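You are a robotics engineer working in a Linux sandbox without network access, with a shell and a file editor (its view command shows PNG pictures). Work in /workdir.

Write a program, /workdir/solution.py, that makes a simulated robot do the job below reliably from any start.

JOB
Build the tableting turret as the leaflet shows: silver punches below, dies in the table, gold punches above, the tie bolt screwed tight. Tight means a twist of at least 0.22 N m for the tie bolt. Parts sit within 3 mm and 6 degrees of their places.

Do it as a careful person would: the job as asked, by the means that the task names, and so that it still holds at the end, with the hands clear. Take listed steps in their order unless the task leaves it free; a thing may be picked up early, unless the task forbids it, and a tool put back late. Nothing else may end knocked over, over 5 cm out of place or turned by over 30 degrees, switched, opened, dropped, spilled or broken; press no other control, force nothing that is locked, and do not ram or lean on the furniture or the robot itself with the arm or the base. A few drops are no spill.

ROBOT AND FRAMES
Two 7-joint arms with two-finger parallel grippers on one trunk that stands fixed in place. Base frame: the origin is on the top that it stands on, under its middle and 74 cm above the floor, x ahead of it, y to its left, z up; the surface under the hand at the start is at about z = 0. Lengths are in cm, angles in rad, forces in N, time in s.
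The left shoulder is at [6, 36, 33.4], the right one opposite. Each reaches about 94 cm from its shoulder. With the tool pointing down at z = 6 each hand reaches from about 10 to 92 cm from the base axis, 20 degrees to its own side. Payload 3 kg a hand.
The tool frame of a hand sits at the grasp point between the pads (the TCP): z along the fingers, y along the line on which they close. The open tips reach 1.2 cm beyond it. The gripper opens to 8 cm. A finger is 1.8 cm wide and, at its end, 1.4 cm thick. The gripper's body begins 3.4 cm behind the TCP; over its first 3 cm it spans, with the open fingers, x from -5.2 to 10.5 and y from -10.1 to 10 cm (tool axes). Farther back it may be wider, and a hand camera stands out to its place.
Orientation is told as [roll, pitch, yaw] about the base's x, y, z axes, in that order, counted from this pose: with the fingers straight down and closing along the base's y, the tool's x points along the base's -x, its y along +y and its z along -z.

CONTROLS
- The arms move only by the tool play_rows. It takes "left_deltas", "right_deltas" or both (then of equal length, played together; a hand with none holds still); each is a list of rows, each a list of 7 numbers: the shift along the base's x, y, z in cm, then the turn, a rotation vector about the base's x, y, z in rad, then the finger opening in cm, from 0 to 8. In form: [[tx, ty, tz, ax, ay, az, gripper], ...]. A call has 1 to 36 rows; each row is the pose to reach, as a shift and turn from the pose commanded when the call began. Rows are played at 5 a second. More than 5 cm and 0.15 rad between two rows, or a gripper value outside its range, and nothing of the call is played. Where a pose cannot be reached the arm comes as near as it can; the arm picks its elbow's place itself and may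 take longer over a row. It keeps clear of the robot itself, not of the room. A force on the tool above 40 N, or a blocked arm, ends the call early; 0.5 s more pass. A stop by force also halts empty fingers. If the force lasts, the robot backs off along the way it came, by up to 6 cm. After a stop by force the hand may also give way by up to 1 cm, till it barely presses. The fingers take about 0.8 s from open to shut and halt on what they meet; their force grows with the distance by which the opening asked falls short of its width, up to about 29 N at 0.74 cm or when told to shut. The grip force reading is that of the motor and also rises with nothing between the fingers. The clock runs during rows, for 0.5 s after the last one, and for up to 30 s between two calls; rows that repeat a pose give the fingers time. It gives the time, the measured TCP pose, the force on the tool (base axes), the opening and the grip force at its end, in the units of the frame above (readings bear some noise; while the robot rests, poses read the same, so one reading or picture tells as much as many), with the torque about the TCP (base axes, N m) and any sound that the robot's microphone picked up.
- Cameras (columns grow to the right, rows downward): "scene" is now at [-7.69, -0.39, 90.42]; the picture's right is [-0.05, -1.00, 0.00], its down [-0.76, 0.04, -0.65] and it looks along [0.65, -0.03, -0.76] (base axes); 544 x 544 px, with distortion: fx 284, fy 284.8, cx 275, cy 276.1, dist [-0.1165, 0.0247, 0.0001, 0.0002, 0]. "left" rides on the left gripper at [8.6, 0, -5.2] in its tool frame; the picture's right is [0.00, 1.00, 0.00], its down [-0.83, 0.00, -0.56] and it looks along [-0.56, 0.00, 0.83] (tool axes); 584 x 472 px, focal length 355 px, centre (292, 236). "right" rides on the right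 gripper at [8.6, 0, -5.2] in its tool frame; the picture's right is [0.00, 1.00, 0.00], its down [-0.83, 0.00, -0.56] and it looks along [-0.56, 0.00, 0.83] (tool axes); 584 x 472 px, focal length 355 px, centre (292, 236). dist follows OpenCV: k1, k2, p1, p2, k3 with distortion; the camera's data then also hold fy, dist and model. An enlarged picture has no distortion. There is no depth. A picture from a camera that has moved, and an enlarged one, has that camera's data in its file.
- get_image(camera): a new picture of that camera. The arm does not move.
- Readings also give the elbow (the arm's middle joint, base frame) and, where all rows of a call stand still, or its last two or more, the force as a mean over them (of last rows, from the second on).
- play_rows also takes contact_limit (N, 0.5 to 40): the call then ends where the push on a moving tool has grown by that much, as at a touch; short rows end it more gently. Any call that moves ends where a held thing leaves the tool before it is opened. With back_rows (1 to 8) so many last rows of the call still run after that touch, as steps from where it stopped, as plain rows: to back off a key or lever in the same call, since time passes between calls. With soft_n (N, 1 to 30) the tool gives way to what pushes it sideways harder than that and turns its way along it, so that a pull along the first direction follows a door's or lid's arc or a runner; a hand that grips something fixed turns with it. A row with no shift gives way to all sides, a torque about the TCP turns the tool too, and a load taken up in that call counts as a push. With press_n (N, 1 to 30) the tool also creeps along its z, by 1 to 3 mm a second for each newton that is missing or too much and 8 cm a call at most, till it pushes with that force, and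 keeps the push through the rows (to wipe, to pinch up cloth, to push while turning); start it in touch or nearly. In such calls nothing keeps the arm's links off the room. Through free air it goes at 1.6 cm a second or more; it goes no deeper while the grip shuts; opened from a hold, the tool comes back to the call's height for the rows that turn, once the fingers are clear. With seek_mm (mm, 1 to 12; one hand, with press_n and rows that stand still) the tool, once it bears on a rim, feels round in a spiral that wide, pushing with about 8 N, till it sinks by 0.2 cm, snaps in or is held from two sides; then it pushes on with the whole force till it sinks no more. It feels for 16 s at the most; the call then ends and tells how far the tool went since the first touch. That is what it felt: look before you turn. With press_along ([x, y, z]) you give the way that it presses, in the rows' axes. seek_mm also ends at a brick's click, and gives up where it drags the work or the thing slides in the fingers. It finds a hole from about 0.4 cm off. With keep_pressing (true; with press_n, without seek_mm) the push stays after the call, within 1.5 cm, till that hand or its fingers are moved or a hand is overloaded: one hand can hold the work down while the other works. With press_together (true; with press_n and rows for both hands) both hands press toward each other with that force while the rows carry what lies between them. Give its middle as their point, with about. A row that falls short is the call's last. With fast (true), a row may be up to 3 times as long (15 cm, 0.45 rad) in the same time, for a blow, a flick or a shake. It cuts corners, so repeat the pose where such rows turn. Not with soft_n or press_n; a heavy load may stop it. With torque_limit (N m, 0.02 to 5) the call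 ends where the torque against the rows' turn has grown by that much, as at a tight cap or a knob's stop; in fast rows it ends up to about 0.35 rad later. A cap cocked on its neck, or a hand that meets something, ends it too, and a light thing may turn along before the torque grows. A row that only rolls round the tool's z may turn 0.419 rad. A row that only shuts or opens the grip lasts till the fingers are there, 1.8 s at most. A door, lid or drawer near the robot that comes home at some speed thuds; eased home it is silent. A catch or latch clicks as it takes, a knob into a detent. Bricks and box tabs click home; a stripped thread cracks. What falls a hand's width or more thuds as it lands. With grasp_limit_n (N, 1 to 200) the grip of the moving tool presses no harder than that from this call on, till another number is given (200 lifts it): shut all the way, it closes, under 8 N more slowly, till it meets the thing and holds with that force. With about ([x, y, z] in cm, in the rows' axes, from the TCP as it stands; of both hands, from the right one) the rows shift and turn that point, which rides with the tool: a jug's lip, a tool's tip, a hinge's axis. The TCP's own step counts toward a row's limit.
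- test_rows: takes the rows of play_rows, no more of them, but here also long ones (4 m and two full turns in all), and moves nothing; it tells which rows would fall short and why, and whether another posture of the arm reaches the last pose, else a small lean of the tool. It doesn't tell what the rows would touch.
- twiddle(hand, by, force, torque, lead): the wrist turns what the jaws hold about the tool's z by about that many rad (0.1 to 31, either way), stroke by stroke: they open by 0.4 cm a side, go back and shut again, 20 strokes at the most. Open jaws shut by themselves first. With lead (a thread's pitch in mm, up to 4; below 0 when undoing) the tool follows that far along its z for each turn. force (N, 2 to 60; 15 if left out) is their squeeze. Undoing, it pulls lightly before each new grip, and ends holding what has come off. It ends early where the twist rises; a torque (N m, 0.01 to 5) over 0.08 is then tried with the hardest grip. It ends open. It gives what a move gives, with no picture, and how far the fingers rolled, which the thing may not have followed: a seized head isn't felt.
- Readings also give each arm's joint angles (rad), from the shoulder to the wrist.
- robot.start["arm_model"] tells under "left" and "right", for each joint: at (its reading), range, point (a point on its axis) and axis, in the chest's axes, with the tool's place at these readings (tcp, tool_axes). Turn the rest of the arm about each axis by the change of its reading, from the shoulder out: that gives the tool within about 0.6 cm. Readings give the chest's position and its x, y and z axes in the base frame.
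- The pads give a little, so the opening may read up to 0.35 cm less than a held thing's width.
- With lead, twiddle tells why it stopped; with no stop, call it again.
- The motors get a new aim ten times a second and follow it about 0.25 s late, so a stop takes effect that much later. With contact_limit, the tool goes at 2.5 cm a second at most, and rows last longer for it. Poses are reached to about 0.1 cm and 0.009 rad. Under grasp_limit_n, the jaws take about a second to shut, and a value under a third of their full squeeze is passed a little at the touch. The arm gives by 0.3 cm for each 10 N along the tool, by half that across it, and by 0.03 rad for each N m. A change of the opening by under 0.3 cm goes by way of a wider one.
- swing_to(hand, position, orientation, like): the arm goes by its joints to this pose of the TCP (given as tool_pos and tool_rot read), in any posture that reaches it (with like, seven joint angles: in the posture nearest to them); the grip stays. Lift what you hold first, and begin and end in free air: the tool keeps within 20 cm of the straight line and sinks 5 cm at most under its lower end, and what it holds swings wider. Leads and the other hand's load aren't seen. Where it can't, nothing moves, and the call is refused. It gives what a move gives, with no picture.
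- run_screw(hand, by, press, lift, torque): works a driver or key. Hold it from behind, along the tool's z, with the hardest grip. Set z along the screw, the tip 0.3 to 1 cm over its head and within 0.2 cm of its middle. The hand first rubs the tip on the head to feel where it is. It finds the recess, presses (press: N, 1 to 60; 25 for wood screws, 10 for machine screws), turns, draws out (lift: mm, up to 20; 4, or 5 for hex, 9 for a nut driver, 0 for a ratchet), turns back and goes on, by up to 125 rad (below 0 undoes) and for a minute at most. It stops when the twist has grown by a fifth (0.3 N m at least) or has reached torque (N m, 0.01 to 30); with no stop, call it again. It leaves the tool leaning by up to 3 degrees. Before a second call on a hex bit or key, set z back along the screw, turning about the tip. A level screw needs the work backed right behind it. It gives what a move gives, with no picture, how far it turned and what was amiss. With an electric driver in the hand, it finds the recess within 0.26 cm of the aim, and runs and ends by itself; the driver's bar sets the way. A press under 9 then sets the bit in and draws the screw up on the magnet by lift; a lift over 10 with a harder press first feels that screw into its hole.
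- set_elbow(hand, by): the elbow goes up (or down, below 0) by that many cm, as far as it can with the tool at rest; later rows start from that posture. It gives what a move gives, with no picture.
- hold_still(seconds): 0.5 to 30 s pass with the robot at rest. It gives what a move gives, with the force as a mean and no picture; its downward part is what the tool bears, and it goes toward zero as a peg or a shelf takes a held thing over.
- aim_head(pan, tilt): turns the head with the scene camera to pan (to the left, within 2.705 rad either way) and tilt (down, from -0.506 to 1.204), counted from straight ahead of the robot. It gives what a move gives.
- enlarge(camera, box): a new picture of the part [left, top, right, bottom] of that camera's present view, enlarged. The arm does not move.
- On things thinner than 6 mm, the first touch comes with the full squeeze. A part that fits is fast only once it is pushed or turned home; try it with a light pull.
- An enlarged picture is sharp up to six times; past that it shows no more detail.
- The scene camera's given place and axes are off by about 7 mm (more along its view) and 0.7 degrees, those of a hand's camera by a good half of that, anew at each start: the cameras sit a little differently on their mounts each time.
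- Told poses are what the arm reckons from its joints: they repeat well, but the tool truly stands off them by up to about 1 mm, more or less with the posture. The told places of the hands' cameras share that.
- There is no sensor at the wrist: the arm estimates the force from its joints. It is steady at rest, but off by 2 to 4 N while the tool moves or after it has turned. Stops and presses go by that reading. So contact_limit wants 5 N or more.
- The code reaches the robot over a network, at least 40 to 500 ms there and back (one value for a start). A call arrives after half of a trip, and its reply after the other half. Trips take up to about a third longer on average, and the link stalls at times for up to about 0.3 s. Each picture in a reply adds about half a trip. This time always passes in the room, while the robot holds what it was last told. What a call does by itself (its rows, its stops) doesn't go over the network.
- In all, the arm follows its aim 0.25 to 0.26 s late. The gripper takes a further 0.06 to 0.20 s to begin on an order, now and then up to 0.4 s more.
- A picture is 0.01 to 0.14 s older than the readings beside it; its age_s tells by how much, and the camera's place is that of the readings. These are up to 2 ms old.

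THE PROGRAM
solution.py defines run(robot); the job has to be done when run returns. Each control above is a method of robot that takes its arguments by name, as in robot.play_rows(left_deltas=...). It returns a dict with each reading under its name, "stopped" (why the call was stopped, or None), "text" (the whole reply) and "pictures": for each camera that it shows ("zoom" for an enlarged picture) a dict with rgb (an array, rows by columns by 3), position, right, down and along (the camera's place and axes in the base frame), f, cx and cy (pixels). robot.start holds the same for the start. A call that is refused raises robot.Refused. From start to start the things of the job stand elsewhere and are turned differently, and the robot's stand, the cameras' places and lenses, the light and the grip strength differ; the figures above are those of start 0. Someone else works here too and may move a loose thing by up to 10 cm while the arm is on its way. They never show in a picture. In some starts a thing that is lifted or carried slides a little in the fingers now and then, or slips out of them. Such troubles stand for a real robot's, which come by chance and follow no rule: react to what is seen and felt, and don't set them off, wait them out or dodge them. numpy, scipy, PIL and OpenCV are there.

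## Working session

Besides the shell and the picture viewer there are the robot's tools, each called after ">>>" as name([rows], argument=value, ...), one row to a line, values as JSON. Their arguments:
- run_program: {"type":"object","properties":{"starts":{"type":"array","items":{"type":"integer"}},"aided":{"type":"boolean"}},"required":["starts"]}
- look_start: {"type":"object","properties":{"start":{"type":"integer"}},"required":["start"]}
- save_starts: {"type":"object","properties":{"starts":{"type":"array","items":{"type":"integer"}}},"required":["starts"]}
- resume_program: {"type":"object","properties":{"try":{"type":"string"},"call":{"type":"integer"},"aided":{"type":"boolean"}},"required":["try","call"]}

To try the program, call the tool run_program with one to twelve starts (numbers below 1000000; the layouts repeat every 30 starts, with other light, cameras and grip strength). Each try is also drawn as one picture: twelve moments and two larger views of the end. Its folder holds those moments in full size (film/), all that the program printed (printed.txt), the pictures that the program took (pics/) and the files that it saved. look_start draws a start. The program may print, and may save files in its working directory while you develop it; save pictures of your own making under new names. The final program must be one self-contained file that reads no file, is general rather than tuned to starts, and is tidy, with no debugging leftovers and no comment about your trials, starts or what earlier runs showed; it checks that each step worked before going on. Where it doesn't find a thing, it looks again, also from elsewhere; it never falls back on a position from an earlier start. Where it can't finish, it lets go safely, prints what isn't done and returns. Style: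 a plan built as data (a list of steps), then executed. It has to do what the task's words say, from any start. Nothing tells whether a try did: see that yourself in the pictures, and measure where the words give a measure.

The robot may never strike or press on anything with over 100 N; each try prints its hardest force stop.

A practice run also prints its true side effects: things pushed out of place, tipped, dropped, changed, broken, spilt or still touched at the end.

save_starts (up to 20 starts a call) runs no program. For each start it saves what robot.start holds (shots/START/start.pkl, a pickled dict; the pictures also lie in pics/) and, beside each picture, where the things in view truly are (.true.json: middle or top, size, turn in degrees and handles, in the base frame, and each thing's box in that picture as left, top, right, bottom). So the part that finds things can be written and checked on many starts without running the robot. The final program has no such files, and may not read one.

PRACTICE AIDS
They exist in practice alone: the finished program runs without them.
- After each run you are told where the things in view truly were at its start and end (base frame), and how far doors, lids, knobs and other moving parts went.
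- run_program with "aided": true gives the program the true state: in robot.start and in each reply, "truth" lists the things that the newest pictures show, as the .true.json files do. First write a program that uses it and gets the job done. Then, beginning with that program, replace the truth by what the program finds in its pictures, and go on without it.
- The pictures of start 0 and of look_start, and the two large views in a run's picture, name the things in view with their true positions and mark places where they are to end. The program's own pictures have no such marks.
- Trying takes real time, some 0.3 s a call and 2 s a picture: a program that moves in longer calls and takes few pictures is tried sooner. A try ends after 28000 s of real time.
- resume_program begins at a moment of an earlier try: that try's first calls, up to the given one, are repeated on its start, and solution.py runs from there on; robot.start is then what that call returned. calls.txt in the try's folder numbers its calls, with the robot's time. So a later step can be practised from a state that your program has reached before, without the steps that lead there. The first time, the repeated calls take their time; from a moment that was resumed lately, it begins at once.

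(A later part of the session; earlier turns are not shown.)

```bash
cd /workdir; cat src/h_job.py
```

```text
# ---------------------------------------------------------------- the work

BOLT_PITCH_MM, BOLT_TRAVEL, BOLT_TORQUE = 1.25, 0.52, 0.38
SEEK_ON_RIM_MM, SEEK_INSIDE_MM = 4, 2
DRAG_LIFT, NUDGES = 0.5, (6.5, 4.0)
ROOM_TO_WORK = 17.0         # nothing is put down this near to the turret's axis
UPRIGHT_REACH, TILTED_REACH = 76.0, 82.5        # from a shoulder, for work on top of the turret


class Job:
    """The skills with which the turret is built."""

    def __init__(self, robot):
        self.scene = Scene(robot)
        self.arms, self.things = self.scene.arms, self.scene.things
        self.surveyed = self.tight = False
        self.site = None            # where the turret is built
        self.failures = 0           # how often the present step has gone wrong
        self.random = np.random.default_rng(0)

    @property
    def base(self):
        return self.scene.base

    def loose(self, kind):
        return [thing for thing in self.scene.all(kind) if thing.host is not self.base]

    def due(self, kind):
        """The parts of a kind that may be fitted next: any loose one, unless one is astray on the turret."""
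        strays = [thing for thing in self.loose(kind) if norm((thing.pose - self.base.pose)[:2, 3]) < BASE.radius]
        return strays or self.loose(kind)

    def above(self, kind):
        """The parts in the turret that come after this kind."""
        return self.scene.seated(*list(SEATS)[list(SEATS).index(kind) + 1:])

    def seats(self, kind):
        """The open seats for a kind of part, the farthest first."""
        side = np.sign(sum(thing.middle[1] for thing in self.loose(kind)))
        return sorted(self.scene.open_seats(kind), key=lambda place: place.pose[:2, 3] @ [-1, 0.5 * side])

    # -- choosing

    def takings(self, thing, things=None):
        """Each arm's ratings for taking a part, shuffled a little once a step has failed again."""
        others = [other for other in things or self.things if other is not thing]
        ratings = {arm: rate_taking(arm, thing, others) for arm in self.arms}
        for costs, _ in ratings.values():
            chance = self.random.random(costs.shape) + self.random.random((len(costs), 1))
            costs += 0.6 * max(self.failures - 1, 0) * chance
        return ratings

    def leavings(self, place, *parts):
        return {arm: rate_leaving(arm, HOLDS[parts[0].kind], place, arm.obstacles(*parts)) for arm in self.arms}

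    def awkwardness(self, thing, spots):
        """How hard a part would be to take from each of these spots on the bench."""
        room = np.min([other.distance(spots + z * Z) for other in self.things if other is not thing for z in (0.3, 8)],
                      axis=0) - thing.kind.radius
        reach = np.array([norm((spots - arm.kinematics.shoulder)[:, :2], axis=1) for arm in self.arms])
        costs = 0.5 * (np.abs(reach - 58) - 16).clip(0).min(0) - room.clip(0, 10)
        return np.where(room < 1, np.inf, costs + (ROOM_TO_WORK - norm(spots - self.site, axis=1)).clip(0))

    def resting_places(self, thing):
        """Free places where a part can be put down and taken up anew, the handiest first."""
        spots = spots_in(self.scene.zone + [[6, 10], [-6, -10]], 2)
        spots = spots[norm(spots - self.site, axis=1) > ROOM_TO_WORK]
        costs = self.awkwardness(thing, spots) + 0.05 * norm(spots - thing.middle, axis=1)
        rests = [] if thing.kind in (BOLT, UPPER) else [pose()]
        rests += [turn(angle * Z) @ lying(thing.kind) for angle in around(4) if thing.kind not in PLATES]
        places = [Place(pose(spot) @ rest) for spot in spots[cheapest(spots, costs, 8, 10)] for rest in rests
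                  if clearance(Thing(thing.kind, pose(spot) @ rest), self.scene.solid(thing)) > 1]
        holes = self.scene.open_slots(thing.kind)
        return holes + places if thing.kind is UPPER else places + holes

    def relay(self, thing, takings, leavings=None):
        """A grasp and a resting place for a part, such that it can go on from there to be left so; or None."""
        for place in self.resting_places(thing) if possible(takings) else []:
            grasp = carrying_grasp(thing.kind, takings, self.leavings(place, thing), False)
            if grasp and leavings:
                others = [other for other in self.things if other is not thing]
                onward = self.takings(Thing(thing.kind, place.pose, place), others)
                grasp = carrying_grasp(thing.kind, onward, leavings, thing.kind in PLATES) and grasp
            if grasp:
                return grasp, place
        return None

    def choose(self, kind):
        """The part to be moved next, its grasp, and the seat or resting place that it goes to; or None."""
        parts = {thing: self.takings(thing) for thing in self.due(kind)}
        parts = {thing: takings for thing, takings in parts.items() if possible(takings)}
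        for seat in self.seats(kind) if parts else []:
            leavings = self.leavings(seat, *parts)
            grasps = {thing: carrying_grasp(kind, takings, leavings, kind in PLATES)
                      for thing, takings in parts.items() if possible(leavings)}
            for thing in sorted(grasps, key=lambda part: (bool(part.host), grasps[part].cost if grasps[part] else 99)):
                way = (grasps[thing], seat) if grasps[thing] else self.relay(thing, parts[thing], leavings)
                if way:
                    return thing, *way
        return None

    def foresee(self, move):
        """With the base moved so: the parts that no hand could take in their turn, and the seats that want a relay."""
        things = [thing for thing in self.things if thing is not self.base] + [Thing(BASE, pose(move) @ self.base.pose)]
        stranded, remote = [], []
        for kind in SEATS:
            takings = {part: self.takings(part, things) for part in self.loose(kind) if not part.host}
            takers = [arm for arm in self.arms if any(possible({arm: rating[arm]}) for rating in takings.values())]
            stranded += [part for part in takings if not possible(takings[part])]
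            things = [thing for thing in things if thing not in self.loose(kind)]
            for seat in self.seats(kind):
                seat = Place(pose(move) @ seat.pose, None, seat.depth)
                if takers and not possible({arm: rate_leaving(arm, HOLDS[kind], seat, things) for arm in takers}):
                    remote.append(seat)
                things.append(Thing(kind, seat.pose))
        return stranded, remote

    def in_the_way(self, thing, move):
        """The things that a part would run into if it slid so."""
        stops = [replace(thing, pose=pose(share * move + 0.1 * Z) @ thing.pose) for share in np.linspace(0, 1, 9)]
        rooms = {other: [clearance(stop, [other]) for stop in stops] for other in self.scene.solid(thing)}
        return [other for other, room in rooms.items() if min(room) < min(room[0] - 0.05, 0.5)]

    # -- handling

    def take(self, thing, grasp, lift):
        arm, hold = grasp.arm, grasp.hold
        DEBUG("take", thing.kind.name, r2(thing.middle, 1), arm.name, "cost", r2(grasp.cost), "w", hold.width, "tilt", round(180 - np.degrees(lean(hold.tool))))
        arm.opening = max(arm.opening, hold.opening)
        arm.travel(grasp.posture)
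        self.scene.confirm(thing, arm.picture(), 0.45)
        goal = thing.pose @ hold.tool
        arm.opening = hold.opening
        if not (arm.line(goal @ pose(-4 * Z), 4) and arm.line(goal, contact_limit=10)):
            if norm((goal - arm.tool)[:3, 3]) > 0.4:
                raise Trouble(f"the {arm.name} hand did not get to the {thing.kind.name}", thing)
        arm.fingers(0)
        DEBUG("   shut", arm.width, "err", r2((arm.tool - goal)[:3, 3]), "F", r2(arm.force, 1))
        if abs(arm.width - hold.width) > 0.4:
            raise Trouble(f"the fingers did not close on the {thing.kind.name}", thing)
        tool = inv(thing.pose) @ arm.tool
        centred = tool @ pose((inv(tool) @ hold.tool)[:3, 3] * Y)
        arm.held, arm.hold, arm.grip = thing, hold, pose(centred[:3, 3], hold.tool[:3, :3])
        thing.place = None
        if not arm.line(pose(lift * Z) @ arm.aim, 6):
            raise Trouble(f"the {thing.kind.name} did not come up")

    def hover(self, arm, place):
        """Carries the held part to above a place, and returns the spin with which it is to be left there."""
        thing = arm.held
        costs, postures = (rated[0] for rated in rate_leaving(arm, [arm.hold], place, arm.obstacles()))
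        costs += 1.5 * arm.effort(postures[:, 2])
        if thing.kind in PLATES and place.host:
            costs[np.arange(len(SPINS)) % (len(SPINS) // 4) > 0] = np.inf
        if np.isinf(costs.min()):
            raise Trouble(f"there is no room to put the {thing.kind.name} down")
        DEBUG("   put", r2(place.pose[:3, 3], 1), "cost", r2(costs.min()))
        arm.travel(postures[costs.argmin(), 2])
        return SPINS[costs.argmin()]

    def put(self, arm, place):
        thing = arm.held
        for _ in range(2):
            spin, picture = self.hover(arm, place), arm.picture()
            if self.scene.confirm_grip(arm, picture):
                break
        host = self.scene.all(SEATS[thing.kind].guide)[0] if place.host is self.base else place.host
        if host:
            self.scene.confirm_host(host, [picture])
        self.lower(arm, place.pose @ spin @ arm.grip, place.depth, min(arm.hold.short, place.depth))
        self.release(arm)
        thing.pose, picture = place.pose @ spin, arm.picture()
        if host:
            thing.place = place
            self.scene.confirm_host(thing if thing.kind in PLATES else host, [picture])
            self.scene.confirm_rest(thing, [picture])
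        else:
            self.scene.confirm(thing, picture, 0.9)

    def lower(self, arm, goal, depth, short):
        """Lowers the held part until it bears or is so much short of its goal, feeling for the hole if need be."""
        def above(height):
            return pose(height * Z) @ goal

        arm.line(above(depth + 1.6), 5)
        end, seeks = short or -0.4, []
        while True:
            for height, speed in ((max(depth - 0.7, end), 1.0), (end, 2.0)):
                if arm.aim[2, 3] > goal[2, 3] + height + 0.05 and not arm.line(above(height), speed, contact_limit=8):
                    break
            height = arm.tool[2, 3] - goal[2, 3]
            DEBUG("   lowered; left", r2(height - short), "err", r2((arm.tool - goal)[:2, 3]), "F", r2(arm.force, 1))
            seeks.append(SEEK_ON_RIM_MM if height > max(depth - 0.8, 1.0) else SEEK_INSIDE_MM)
            if height < short + 0.3 or not depth or seeks.count(SEEK_INSIDE_MM) > 1:
                return
            if seeks.count(SEEK_ON_RIM_MM) > 2:
                raise Trouble(f"the {arm.held.kind.name} did not go in")
            arm.stay(3, press_n=10, seek_mm=seeks[-1], press_along=[0, 0, -1])
            arm.aim = arm.tool
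            goal = pose((arm.tool - goal)[:3, 3] * [1, 1, 0]) @ goal

    def release(self, arm):
        arm.held = None
        arm.fingers(arm.hold.opening)
        arm.line(arm.aim @ pose(-STAND_OFF * Z))

    def move(self, thing, grasp, place):
        self.take(thing, grasp, lift_of(thing, self.scene.solid(thing)))
        self.put(grasp.arm, place)

    def put_aside(self, thing):
        """Carries a part to a handier place, and tells whether a hand could do that."""
        relay = self.relay(thing, self.takings(thing))
        if relay:
            self.move(thing, *relay)
        return bool(relay)

    def set_down(self, arm):
        """Puts the held part at a resting place; failing that, lowers it until it bears and lets go."""
        thing = arm.held
        if thing is not self.base and self.failures < 3:
            arm.line(pose(lift_of(thing, arm.obstacles()) * Z) @ arm.aim, contact_limit=15)
            for place in self.resting_places(thing)[self.failures:]:
                if possible({arm: rate_leaving(arm, [arm.hold], place, arm.obstacles())}):
                    return self.put(arm, place)
        self.scene.lost.append(thing)
        arm.line(pose(-thing.pose[2, 3] * Z) @ arm.tool, contact_limit=8)
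        self.release(arm)

    def drag(self, thing, move):
        """Slides a part straight along the bench, and tells whether a hand could do that."""
        choices, ratings = HOLDS[thing.kind], {}
        for arm in self.arms:
            stops = [pose(share * move) @ thing.pose for share in np.linspace(0, 1, 5)]
            costs, postures = map(np.array, zip(*[
                rate_holds(arm, choices, [stop] * len(choices), stop, arm.obstacles(thing)) for stop in stops]))
            costs[:, np.abs(np.diff(postures[..., 1, :], axis=0)).max((0, 3)) > 0.7] = np.inf
            ratings[arm] = costs.max(0) + [[hold.cost] for hold in choices], postures[0]
        grasp = cheapest_grasp(choices, ratings)
        if grasp:
            arm = grasp.arm
            self.take(thing, grasp, DRAG_LIFT)
            DEBUG('   drag', r2(move[:2], 1))
            arm.line(pose(move) @ arm.aim, 2.5, contact_limit=20)
            arm.line(pose(-DRAG_LIFT * Z) @ arm.aim, 1)
            self.release(arm)
            thing.pose = pose(thing.pose[:3, 3] * [1, 1, 0]) @ turn(heading(thing.pose) * Z)
            self.scene.confirm(thing, arm.picture(), 0.9)
        return bool(grasp)

    def pushes(self, thing):
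        """Ways to push a die, or one end of a lying rod, into the open: first point, direction and length."""
        spots = [thing.middle] if thing.kind is DIE else apply(thing.pose, [1.5 * Z, (thing.kind.height - 1) * Z])
        ways = [way for way in SPINS[:, :3, 0] if thing.kind is DIE or abs(way @ thing.pose[:3, 2]) < 0.55]
        pushes = [(spot, way, length) for spot in spots for way in ways for length in NUDGES]
        costs = self.awkwardness(thing, np.array([(spot + length * way) * [1, 1, 0] for spot, way, length in pushes]))
        for index in np.argsort(costs)[:np.isfinite(costs).sum()]:
            spot, way, length = pushes[index]
            for gap in (1.6, 1.1):
                yield (spot + (thing.distance(spot[None] - 2 * way)[0] - 2 - gap) * way) * [1, 1, 0], way, length

    def nudge(self, thing):
        """Pushes a part that cannot be taken with the shut fingers, and tells whether a hand could do that."""
        balls, others = hand_balls(0), self.arms[0].obstacles(thing)
        tools = np.array([pose((0.15 - hand_room(view, balls, [])) * Z) @ view for view in VIEWS])
        tools = tools[tools[:, 2, 3] < 1.8]
        for start, way, length in self.pushes(thing):
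            stops = [pose(start + on * way + up * Z) @ turn(np.arctan2(way[1], way[0]) * Z)
                     for on, up in ((0, HOVER + 1), (0, 0), (length / 2, 0), (length, 0), (length - 0.3, HOVER + 1))]
            paths = np.stack([stop @ tools for stop in stops], axis=1)
            paths = paths[(hand_room(paths, balls, others).min(1) > 0) & (hand_room(paths[:, 1], balls, [thing]) > 0.1)]
            rated = [(arm, *arm.rate(paths, others)) for arm in self.arms]
            arm, rating, postures = min(rated, key=lambda option: option[1].min(initial=np.inf))
            if np.isfinite(rating).any():
                DEBUG('   drag nudge', r2(start), r2(way), length, r2(rating.min()))
                arm.fingers(0)
                arm.travel(postures[rating.argmin(), 0])
                for tool in paths[rating.argmin(), 1:]:
                    arm.line(tool, 2, contact_limit=10)
                self.scene.find(thing)
                return True
        return False

    # -- the steps

    def free_hands(self):
        for arm in self.arms:
            if arm.held:
                self.set_down(arm)
            if not arm.opening:
                arm.fingers(max(arm.width + PLAY, 3))
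            if hand_room(arm.tool, arm.balls(), self.scene.solid()) < 1:
                arm.line(arm.aim @ pose(-5 * Z))

    def find_parts(self):
        if not self.surveyed:
            self.scene.survey()
            self.surveyed = True
        self.scene.find()

    def bring_base_within_reach(self):
        """Slides the base as little as lets a hand stand upright over it and leaves the loose parts within reach."""
        if self.scene.seated(*SEATS) or (self.site is not None and norm(self.base.pose[:3, 3] - self.site) < 1.5):
            return
        moves = spots_in([[-20, -20], [4, 20]], 0.5)
        sites, loose = self.base.pose[:3, 3] + moves, self.scene.all(TABLE, GUIDE, DIE, BOLT)
        near, far = np.sort([norm((sites - arm.kinematics.shoulder)[:, :2], axis=1) for arm in self.arms], axis=0)
        costs = 3 + norm(moves, axis=1) + 2 * (near - UPRIGHT_REACH + 2).clip(0)
        for other in self.scene.solid(self.base):
            costs[other.distance(sites + 0.8 * Z) < BASE.radius + 0.8] += 6 if other in loose else np.inf
        costs = np.where(moves.any(1), costs, 0) + np.where(near > UPRIGHT_REACH, np.inf, (far - TILTED_REACH).clip(0))
        options = []
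        for index in cheapest(moves, costs, 3, 16):
            if not options or costs[index] < min(options)[0]:
                stranded, remote = self.foresee(moves[index])
                DEBUG("site", r2(moves[index]), r2(costs[index]), [t.kind.name for t in stranded], len(remote))
                options.append((costs[index] + 8 * len(stranded) + 8 * len(remote), index))
        for _, index in sorted(options):
            self.site, blocking = sites[index], self.in_the_way(self.base, moves[index])
            if not moves[index].any() or (all(other in loose and self.put_aside(other) for other in blocking)
                                          and self.drag(self.base, moves[index])):
                return
        raise Trouble("the turret base cannot be brought within reach")

    def lay_out(self):
        """Moves aside the parts that the growing turret would put out of reach."""
        for thing in self.foresee(0 * X)[0]:
            self.put_aside(thing)

    def install(self, kind, count):
        """Seats parts of a kind until so many of them are in the turret."""
        for _ in range(6):
            if len(self.scene.seated(kind)) >= count or not self.advance(kind):
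                break
        if len(self.scene.seated(kind)) < count:
            doubtful = [part for part in self.due(kind) if not part.host]
            raise Trouble(f"no {kind.name} can be taken to its seat", *doubtful)

    def advance(self, kind):
        """Moves a part of this kind to its seat or to a handier place, and tells whether a hand could do that."""
        if not all(part.kind in PLATES and self.put_aside(part) for part in self.above(kind)[::-1]):
            return False
        choice = self.choose(kind) or self.turn_round(kind) and self.choose(kind)
        if choice:
            self.move(*choice)
        return bool(choice) or any(self.free(part) for part in self.due(kind) if not part.host)

    def free(self, part):
        """Gives a hemmed-in part more room by moving a loose neighbour or the part; tells whether that was done."""
        rooms = {other: clearance(part, [other]) for kind in SEATS for other in self.loose(kind)
                 if other is not part and not other.host}
        neighbours = [other for other in sorted(rooms, key=rooms.get) if rooms[other] < 4]
        return any(map(self.put_aside, neighbours + [part])) or (part.kind is DIE or not part.upright) and self.nudge(part)

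    def turn_round(self, kind):
        """Counts the other face of each lying die as its top, and tells whether there is such a die."""
        dies = [part for part in self.loose(kind) if kind is DIE and not part.upright]
        for die in dies:
            die.pose = die.pose @ pose(DIE.height * Z) @ turn(np.pi * X)
        return bool(dies)

    def inspect(self, *kinds):
        """Checks from two sides that the parts of these kinds sit right, unless later ones cover them already."""
        if not self.above(kinds[-1]):
            pictures = self.scene.close_ups(np.mean([part.middle for part in self.scene.seated(kinds[-1])], axis=0))
            for part in self.scene.all(*kinds):
                if part.kind in PLATES:
                    self.scene.confirm_host(part, pictures)
            for part in self.scene.seated(*kinds):
                self.scene.confirm_rest(part, pictures)

    def tighten(self):
        if self.tight:
            return
        bolt, = self.scene.all(BOLT)
        hold, options = holds(11.9, 3.5, (0,))[0], []
        for arm in self.arms:
            costs, postures = (rated[0] for rated in rate_leaving(arm, [hold], Place(bolt.pose), arm.obstacles(bolt)))
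            costs += 0.3 * np.abs(postures[:, 1, 6] - (arm.kinematics.low[6] + arm.kinematics.high[6]) / 2)
            options.append((costs.clip(0, 9).mean(), costs.min(), arm, costs.argmin(), postures))
        _, cost, arm, spin, postures = min(options, key=lambda option: option[0])
        if np.isinf(cost):
            raise Trouble("no hand can stand upright over the tie bolt")
        arm.travel(postures[spin, 0])
        self.scene.confirm_host(self.scene.all(GUIDE)[0], [arm.picture()])
        goal = bolt.pose @ SPINS[spin] @ hold.tool
        arm.opening = hold.opening
        if not (arm.line(goal @ pose(-2.5 * Z), 5) and arm.line(goal, contact_limit=10)):
            raise Trouble("the hand did not get to the tie bolt's knob", bolt)
        for _ in range(4):
            reply = arm.call("twiddle", hand=arm.name, by=31, force=15, torque=BOLT_TORQUE, lead=BOLT_PITCH_MM)
            if reply["stopped"]:
                break
        arm.aim, arm.opening = arm.tool, max(float(arm.width), hold.opening)
        arm.line(pose(STAND_OFF * Z) @ arm.aim)
        if "torque" not in str(reply["stopped"]):
            raise Trouble("the tie bolt did not come tight")
        bolt.pose = pose(-BOLT_TRAVEL * Z) @ bolt.place.pose
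        self.tight = self.scene.rests(bolt, [arm.picture()]) or self.scene.rests(bolt, self.scene.close_ups(goal[:3, 3]))
        if not self.tight:
            raise Trouble("the tie bolt is not screwed down")

    def stand_clear(self):
        for arm in self.arms:
            arm.park()


# ---------------------------------------------------------------- the plan

@dataclass(frozen=True)
class Step:
    what: str
    skill: callable
    arguments: tuple = ()


def fitting(kind):
    count = SEATS[kind].count
    return [Step(f"fit {kind.name} {k} of {count}" if count > 1 else f"fit the {kind.name}", Job.install, (kind, k))
            for k in range(1, count + 1)]


FREE_HANDS = Step("free the hands", Job.free_hands)
PLAN = [
    FREE_HANDS,
    Step("find the parts", Job.find_parts),
    Step("bring the turret base within reach", Job.bring_base_within_reach),
    Step("lay out the parts within reach", Job.lay_out),
    *fitting(LOWER),
    Step("check the lower punches", Job.inspect, (BASE, LOWER)),
    *fitting(TABLE),
    Step("check the die table over the punches", Job.inspect, (LOWER, TABLE)),
    *fitting(DIE),
    Step("check the dies", Job.inspect, (TABLE, DIE)),
    *fitting(GUIDE),
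    *fitting(BOLT),
    Step("screw the tie bolt tight", Job.tighten),
    *fitting(UPPER),
    Step("check the upper punches", Job.inspect, (GUIDE, UPPER)),
]
WIND_DOWN = [FREE_HANDS, Step("take the hands clear", Job.stand_clear)]
TRIES = 6


def carry_out(job, plan):
    """Does the steps in their order and returns those that are not done.

    A step that is done already does nothing, so after trouble the plan is gone through from its beginning.
    """
    failures, done, step = Counter(), set(), plan[0]
    while failures[step] < TRIES:
        try:
            for step in plan:
                job.failures = failures[step]
                DEBUG_STEP(job, step, done)
                step.skill(job, *step.arguments)
                done.add(step)
            return []
        except Trouble as trouble:
            print(f"{step.what}: {trouble}")
            job.scene.lost += trouble.lost
            failures[step] += 1
            DEBUG("TROUBLE", trouble, keep(job, step))
    return [other for other in plan if other is step or other not in done]


def run(robot):
    job = Job(robot)
    undone = carry_out(job, PLAN) + carry_out(job, WIND_DOWN)
    print("Not done: " + "; ".join(step.what for step in undone) if undone else "The turret is built.")
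```

```bash
cd /workdir; cat src/e_motion.py src/f_grasp.py
```

```text
# ---------------------------------------------------------------- moving

HAND_MARGIN, ARM_MARGIN, SWING_MARGIN, OTHER_ARM_MARGIN = 0.3, 0.6, 3.0, 4.5
SWIVELS = (0.0, 0.3, -0.35, 0.6, -0.7, 0.85, 1.1)
SIDESTEPS = np.array([pose((out * np.cos(a), out * np.sin(a), rise)) @ turn(spin * Z)
                      for out, rise, spin in ((1, 3, 0), (3, 2, 0), (3, 7, 0), (8, 4, 0), (5, 9, 0.4), (5, 9, -0.4))
                      for a in around(6)])
JOINT_WEIGHTS = np.array([3, 3, 2, 2, 1, 1, 0.5])


def gaps(centres, radii, things):
    """The room round each ball, to the bench and to these things, as far as it matters."""
    radii = np.broadcast_to(radii, centres.shape[:-1])
    room = np.minimum(centres[..., 2] - radii, SWING_MARGIN)
    for thing in things:
        near = norm(centres - thing.middle, axis=-1) - radii < thing.kind.size + SWING_MARGIN
        if near.any():
            room[near] = np.minimum(room[near], thing.distance(centres[near]) - radii[near])
    return room


def hand_balls(opening, load=None, hold=None):
    """Balls in the tool frame for the hand, and for a thing of the kind load that it holds so."""
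    balls = [finger_balls(opening), HAND_BALLS + [0, 0, 0, HAND_MARGIN]]
    if load:
        balls.append(np.c_[apply(inv(hold.tool), load.balls[:, :3]), load.balls[:, 3]])
    return np.vstack(balls)


def hand_room(tools, balls, things):
    return gaps(apply(tools, balls[:, :3]), balls[:, 3], things).min(-1)


class Arm:
    """One arm with its hand and camera."""

    def __init__(self, name, robot, things):
        self.name, self.robot, self.things = name, robot, things
        self.kinematics = Kinematics(robot.start["arm_model"][name], robot.start["chest position"])
        self.side = self.kinematics.side
        self.other = None
        self.held, self.hold = None, None       # the thing in the hand, and the hold that was chosen for it
        self.grip = None                        # the tool's very pose in that thing's frame
        self.read(robot.start)
        self.aim, self.opening = self.tool, 8.0
        self.lens = Lens(robot.start["pictures"][name], self.tool)
        self.parking = self.kinematics.solve([pose((40, 52 * self.side, 45)) @ DOWN])[0][0]

    def read(self, reply):
        position, angles, self.q, self.force, self.width = (
            np.array(reply[f"{self.name}_{key}"], float)
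            for key in ("tool_pos", "tool_rot", "joint angles", "contact_force", "width"))
        self.tool = pose(position, Rotation.from_euler("xyz", angles).as_matrix()) @ DOWN

    def call(self, control, **arguments):
        try:
            reply = getattr(self.robot, control)(**arguments)
        except self.robot.Refused as refusal:
            raise Trouble(f"the {self.name} arm refused: {refusal}") from None
        self.read(reply)
        self.other.read(reply)
        if self.held:
            thing, before = self.held, self.held.middle
            thing.pose = self.tool @ inv(self.grip)
            if self.width < min(self.hold.width - 0.5, 0.7 * self.hold.width):
                self.held, thing.pose = None, pose((0.6 * before + 0.4 * thing.middle) * [1, 1, 0])
                raise Trouble(f"the {thing.kind.name} slipped out of the {self.name} hand", thing)
        return reply

    @property
    def parked(self):
        return norm((self.tool - self.kinematics.tool(self.parking[None])[0])[:3, 3]) < 1

    # -- where there is room

    def obstacles(self, *but):
        return [thing for thing in self.things if thing is not self.held and thing not in but]

    def balls(self):
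        return hand_balls(max(self.opening, self.width), self.held and self.held.kind, self.hold)

    def arm_room(self, q, things, other_q):
        """The room round the links in these postures: to the things, the other arm and the arm itself."""
        hand = apply(self.kinematics.tool(q), [(0, 0, 0), (0, 7, -7), (0, -7, -7), (7, 0, -7), (-3, 0, -13)])
        centres = np.concatenate([self.kinematics.balls(q), hand], axis=1)
        radii = np.r_[ARM_BALLS[:, 4], np.full(hand.shape[1], 5.0)]
        room = gaps(centres[:, OUTER:len(ARM_BALLS)], ARM_BALLS[OUTER:, 4] + ARM_MARGIN, things).min(1)
        other = np.r_[self.other.kinematics.balls(other_q[None])[0, 1::2],
                      apply(self.other.kinematics.tool(other_q[None])[0], [(0, 6, -5), (0, -6, -5)])]
        apart = norm(centres[:, OUTER:, None] - other, axis=-1).min(2) - radii[OUTER:] - 6 - OTHER_ARM_MARGIN
        folded = norm(hand[:, :, None] - centres[:, None, :OUTER + 1], axis=-1).min(2) - 13.5
        return np.minimum(room, np.minimum(apart.min(1), folded.min(1)))

    def rate(self, paths, things):
        """For runs of tool poses (runs x poses x 4 x 4): what each costs the arm, and its postures."""
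        count, length = paths.shape[:2]
        costs, postures = np.full(count, np.inf), np.zeros((count, length, 7))
        wrists = paths[..., :3, 3] - 21 * paths[..., :3, 2] - self.kinematics.shoulder
        for swivel in SWIVELS:
            runs = np.flatnonzero((costs > abs(swivel)) & (norm(wrists, axis=-1).max(1) < 81))
            if not len(runs):
                break
            q = np.zeros((len(runs), 0, 7))
            for k in range(length):
                step, ok = self.kinematics.solve(paths[runs, k], swivel, q[:, -1] if k else None)
                if k:
                    ok &= np.abs(step - q[:, -1]).max(1, initial=0) < 0.9
                runs, q = runs[ok], np.concatenate([q, step[:, None]], axis=1)[ok]
            room = self.arm_room(q.reshape(-1, 7), things, self.other.parking).reshape(-1, length).min(1)
            cost = np.where(room > 0, abs(swivel) + self.kinematics.strain(q).max(1) + tightness(room, 3), np.inf)
            better = cost < costs[runs]
            costs[runs[better]], postures[runs[better]] = cost[better], q[better]
        return costs, postures

    def rate_poses(self, tools):
        """What it costs to bring the empty hand to each of these poses, and the postures."""
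        free = hand_room(tools, hand_balls(8), self.things) > 1.5
        costs, postures = np.full(len(tools), np.inf), np.zeros((len(tools), 1, 7))
        costs[free], postures[free] = self.rate(tools[free, None], self.things)
        return costs + self.effort(postures[:, 0]), postures[:, 0]

    def effort(self, postures):
        return 0.08 * norm((postures - self.q) * JOINT_WEIGHTS, axis=-1) + (0 if self.other.parked else 0.3)

    # -- going places

    def room(self, q):
        things = self.obstacles()
        return np.minimum(hand_room(self.kinematics.tool(q), self.balls(), things),
                          self.arm_room(q, things, self.other.q))

    def swing_is_free(self, start, end, slope):
        """Whether the way between two postures is free, with a margin that grows from both its ends."""
        q = np.linspace(start, end, int(6 + 25 * np.abs(end - start).max()))
        tools = self.kinematics.tool(q)
        ups = tools[:, 2, :3]
        if self.held and norm(ups - unit(np.linspace(ups[0], ups[-1], len(q))), axis=1).max() > 0.2:
            return False
        room = self.room(q)
        gone = np.r_[0, np.cumsum(norm(np.diff(tools[:, :3, 3], axis=0), axis=1))]
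        needed = np.minimum(min(room[0], 0) + slope * gone, min(room[-1], 0) + slope * (gone[-1] - gone))
        inside = np.abs(tools[:, 1, 3]).max() < BENCH[1, 1] + (0 if self.held else 12)
        return inside and bool((room >= np.minimum(needed, 8 * slope) - 1e-6).all())

    def vias(self, goal):
        """Free postures above and beside the direct way to the goal posture, none of which tips a load."""
        shares = np.linspace(0, 1, 7)[:, None]
        postures = self.q + shares * (goal - self.q)
        tools, found = self.kinematics.tool(postures), []
        for q, tool, up in zip(postures, tools, unit((1 - shares) * tools[0, 2, :3] + shares * tools[-1, 2, :3])):
            level = pose(tool[:3, 3], (turn(np.cross(tool[:3, :3] @ up, Z)) @ tool)[:3, :3])
            outward = unit((tool[:3, 3] - self.kinematics.shoulder) * [1, 1, 0])
            vias = [pose(rise * Z + out * (0.4 * rise + 3) * outward) @ level
                    for rise in (2, 7, 14, 23, 35) for out in (-1, 0, 1)]
            vias.append(pose(self.kinematics.shoulder + 45 * outward + 14 * Z, level[:3, :3]))
            found.append(self.kinematics.solve(vias, self.kinematics.swivel(q), q))
        for q, tool in zip(postures[[0, -1]], tools[[0, -1]]):
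            vias = pose(tool[:3, 3]) @ SIDESTEPS @ pose(axes=tool[:3, :3])
            found.append(self.kinematics.solve(vias, self.kinematics.swivel(q), q))
        if not self.held:
            found.append(self.kinematics.solve([pose((x, y * self.side, 48)) @ DOWN for x in (35, 58) for y in (5, 36)]))
        return np.vstack([q[ok] for q, ok in found])

    def route(self, goal):
        """Postures that lead to the goal posture through free air, or None."""
        vias = self.vias(goal)
        for slope in (0.3, 0.12, 0.02):
            nodes = np.vstack([self.q, goal, vias[self.room(vias) > 4 * slope]])
            lengths = norm((nodes[:, None] - nodes) * JOINT_WEIGHTS, axis=-1) + 0.5
            free = set()
            while True:
                before = csgraph.dijkstra(lengths, indices=0, return_predecessors=True)[1]
                if before[1] < 0:
                    break
                way = [1]
                while way[0]:
                    way.insert(0, before[way[0]])
                for a, b in set(zip(way, way[1:])) - free:
                    if not self.swing_is_free(nodes[a], nodes[b], slope):
                        lengths[a, b] = lengths[b, a] = np.inf
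                        break
                    free.add((a, b))
                else:
                    return nodes[way[1:]]
        return None

    def swing(self, goal):
        """Goes by the joints to a posture, in as many pieces as keep the tool near its straight way."""
        way = self.kinematics.tool(np.linspace(self.q, goal, 9))
        bow = way[:, :3, 3] - np.linspace(way[0, :3, 3], way[-1, :3, 3], 9)
        if norm(bow, axis=1).max() > 14 or bow[:, 2].min() < -3 or np.abs(goal - self.q).max() > 2.6:
            self.swing((self.q + goal) / 2)
            return self.swing(goal)
        reply = self.call("swing_to", hand=self.name, position=way[-1, :3, 3].tolist(),
                          orientation=roll_pitch_yaw(way[-1] @ DOWN), like=goal.tolist())
        self.arrive(way[-1], reply)
        if reply["stopped"]:
            raise Trouble(f"the {self.name} arm was stopped on its way: {reply['stopped']}")

    def travel(self, goal):
        if np.abs(goal - self.q).max() < 0.005:
            return
        if goal is not self.parking:
            self.other.park()
        way = self.route(goal)
        if way is None:
            raise Trouble(f"there is no free way for the {self.name} arm")
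        for posture in way:
            self.swing(posture)

    def park(self):
        if not self.parked:
            self.travel(self.parking)

    def arrive(self, goal, reply):
        """Notes the pose from which the next rows count, and tells whether the goal was reached."""
        reached = not reply["stopped"] and norm((goal - self.tool)[:3, 3]) < 0.4 + 0.03 * norm(self.force)
        self.aim = goal if reached else self.tool
        return reached

    def line(self, goal, speed=10.0, **options):
        """Moves the tool straight to a pose at so many cm a second, and tells whether it got there."""
        move = np.r_[(goal - self.aim)[:3, 3], rotvec(goal @ inv(self.aim))]
        count = int(np.clip(np.ceil(max(5 * norm(move[:3]) / speed, 10 * norm(move[3:]))), 1, 36))
        rows = [[*(move * k / count).tolist(), self.opening] for k in range(1, count + 1)]
        return self.arrive(goal, self.call("play_rows", **{f"{self.name}_deltas": rows}, **options))

    def stay(self, count, **options):
        return self.call("play_rows", **{f"{self.name}_deltas": [[0.0] * 6 + [self.opening]] * count}, **options)

    def fingers(self, opening):
        self.opening = float(np.clip(opening, 0, 8))
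        self.stay(2)

    def picture(self):
        return Picture(self.robot.get_image(camera=self.name)["pictures"][self.name], self.lens, self.width)


def tightness(room, weight):
    return weight * np.exp(-1.5 * np.maximum(room, 0))


# ---------------------------------------------------------------- choosing a grasp

SPINS = np.array([turn(angle * Z) for angle in around(24)])
STAND_OFF = 7.0             # from this far back the hand's camera has the grasp point in its middle
HOVER = 3.0                 # a held part waits this far above its hole
PLAY = 1.4                  # the fingers open this much wider than what they close on


@dataclass(eq=False)
class Hold:
    """A way to hold a part."""
    tool: np.ndarray            # the tool's pose in the part's frame
    width: float
    cost: float = 0.0
    short: float = 0.0          # held so, the part has to be let go this far above its seat
    wide: float = 0.0           # the widest section that the fingers pass on their way
    hanging: bool = False       # bears the part only while that hangs straight down

    @property
    def opening(self):
        return max(self.width, self.wide) + PLAY


def holds(floor, width, degrees, cost=0.0, **more):
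    """Holds across a round section, the fingers above the height floor, at these tilts of the tool."""
    return [Hold(pose((floor + 1.2 * np.cos(t) + 0.9 * abs(np.sin(t))) * Z) @ turn(t * Y) @ DOWN,
                 width, cost + 1.3 * abs(t), **more) for t in np.radians(degrees)]


def side_holds(height, width, past, degrees, cost=0.0, **more):
    """Holds from the side at this height, the fingers reaching so far past the part's axis."""
    return [Hold(pose((1.2 * np.sin(t) + np.sign(t) * (0.9 * abs(np.cos(t)) - past), 0, height)) @ turn(t * Y) @ DOWN,
                 width, cost + 0.5 * abs(np.cos(t)), **more) for t in np.radians(degrees)]


def shank_holds(heights, width, past):
    """Holds by which a rod that lies in a tight spot may still be got at."""
    return [hold for height in heights for hold in side_holds(height, width, past, ACROSS, 3 + 0.3 * abs(height - 7))]


TILTS = (0, 15, 30, 45, -15, -30)
ACROSS = (60, 75, 90, 105, 120, -60, -75, -90, -105, -120)
HOLDS = {
    BASE: holds(9.6, 3.0, TILTS),
    TABLE: holds(4.3, 3.0, TILTS + (55,)) + side_holds(6.5, 3.0, 0.7, (30, 37, 45, 55), 2.0),
    GUIDE: holds(2.4, 3.0, TILTS + (55,)) + side_holds(4.0, 3.0, 0.7, (30, 37, 45, 55), 2.0),
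    DIE: holds(1.2, 3.0, TILTS, short=1.2) + holds(0.3, 3.0, TILTS + (52,))
    + side_holds(1.7, 3.0, 1.2, (45, 55), 1.0) + side_holds(2.0, 3.0, 0.7, (30, 37, 45, 55), 2.0)
    + side_holds(1.1, 3.0, 1.0, (75, 90, 105), 4.0),
    LOWER: holds(11.1, 1.1, TILTS, hanging=True) + side_holds(8.6, 1.9, 0.7, (45, 60, 75, 90, -45, -60), 1.5)
    + shank_holds((3, 6, 9), 1.9, 0.55),
    UPPER: holds(10.1, 1.9, (0,), wide=2.5, hanging=True) + holds(11.8, 2.5, TILTS, 0.3, hanging=True)
    + side_holds(10.3, 1.9, 0.7, (60, 75, 90, -60, -75), 1.5, wide=2.5, short=2.0)
    + shank_holds((4.5, 7.5, 10.5), 1.9, 0.55),
    BOLT: holds(11.7, 3.5, TILTS) + side_holds(12.8, 3.5, 1.35, (45, -45) + ACROSS)
    + side_holds(9.6, 0.8, 1.1, (75, 90, 105, 120, -75, -90, -105, -120), 1.0, short=3.0)
    + side_holds(13.3, 3.5, 0.8, (30, 45, 60, -45), 3.0) + shank_holds((1.5, 3, 4.5, 7), 0.8, 0.4),
}


def rate_holds(arm, choices, places, lifted, things):
    """What it costs to take or leave a part at a place, for each hold and each spin about the part's axis.

    The postures are those before the grasp, at it and with the part in the lifted pose.
    """
    tools = np.array([place @ SPINS @ hold.tool for hold, place in zip(choices, places)])
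    tops = np.array([lifted @ SPINS @ hold.tool for hold in choices])
    paths = np.stack([tools @ pose(-back * Z) for back in (STAND_OFF, 4, 2, 0)] + [(tools + tops) / 2, tops], axis=2)
    near = [thing for thing in things if thing.distance(paths[:, 0, 4, :3, 3]).min() < 35]
    room = np.zeros(tools.shape[:2])
    for hold, path, row in zip(choices, paths, room):
        balls = hand_balls(hold.opening)
        row[:] = hand_room(path[:, 3], balls, [])
        for stops in ([3], slice(None)):
            if (row > 0).any():
                row[row > 0] = hand_room(path[row > 0][:, stops], balls, near).min(1)
    costs, postures = np.full(room.shape, np.inf), np.zeros(room.shape + (3, 7))
    costs[room > 0], postures[room > 0] = arm.rate(paths[room > 0][:, (0, 3, 5)], things)
    return costs + tightness(room, 0.6), postures


def lift_of(thing, things):
    """How far a part has to rise to come well clear of what it sits in."""
    heights = np.arange(0, 12, 0.1)
    column = thing.pose[:3, 3] + heights[:, None] * Z
    inside = np.any([other.distance(column) < 0 for other in things if other.kind in (*PLATES, *STOCK)], axis=0)
    return max(HOVER, 1.5 + heights[inside].max(initial=0))


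def rate_taking(arm, thing, things):
    choices = HOLDS[thing.kind]
    lifted = pose(lift_of(thing, things) * Z) @ thing.pose
    costs, postures = rate_holds(arm, choices, [thing.pose] * len(choices), lifted, things)
    return costs + [[np.inf if hold.hanging and not thing.upright else hold.cost] for hold in choices], postures


def possible(ratings):
    return any(np.isfinite(costs).any() for costs, _ in ratings.values())


def rate_leaving(arm, choices, place, things):
    places = [pose(min(hold.short, place.depth) * Z) @ place.pose for hold in choices]
    return rate_holds(arm, choices, places, pose((place.depth + HOVER) * Z) @ place.pose, things)


@dataclass
class Grasp:
    cost: float
    arm: Arm
    hold: Hold
    posture: np.ndarray


def cheapest_grasp(choices, ratings):
    """The best of the holds and spins that were rated for each arm, or None if there is none."""
    grasps = []
    for arm, (costs, postures) in ratings.items():
        costs = costs + arm.effort(postures[:, :, 0])
        index, spin = np.unravel_index(costs.argmin(), costs.shape)
        hold = replace(choices[index], tool=SPINS[spin] @ choices[index].tool)
        grasps.append(Grasp(costs[index, spin], arm, hold, postures[index, spin, 0]))
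    return min((grasp for grasp in grasps if np.isfinite(grasp.cost)), key=lambda grasp: grasp.cost, default=None)


def carrying_grasp(kind, takings, leavings, keyed):
    """The cheapest grasp with which one arm can take a part and leave it; a keyed part fits by quarter turns."""
    misfit = np.where(keyed * (np.subtract.outer(*[np.arange(len(SPINS))] * 2) % (len(SPINS) // 4)), np.inf, 0)
    ratings = {}
    for arm, (take, before) in takings.items():
        leave, after = leavings[arm]
        carry = 0.12 * norm((before[:, :, None, 2] - after[:, None, :, 2]) * JOINT_WEIGHTS, axis=-1)
        ratings[arm] = take + (carry + misfit + leave[:, None]).min(2), before
    return cheapest_grasp(HOLDS[kind], ratings)
```

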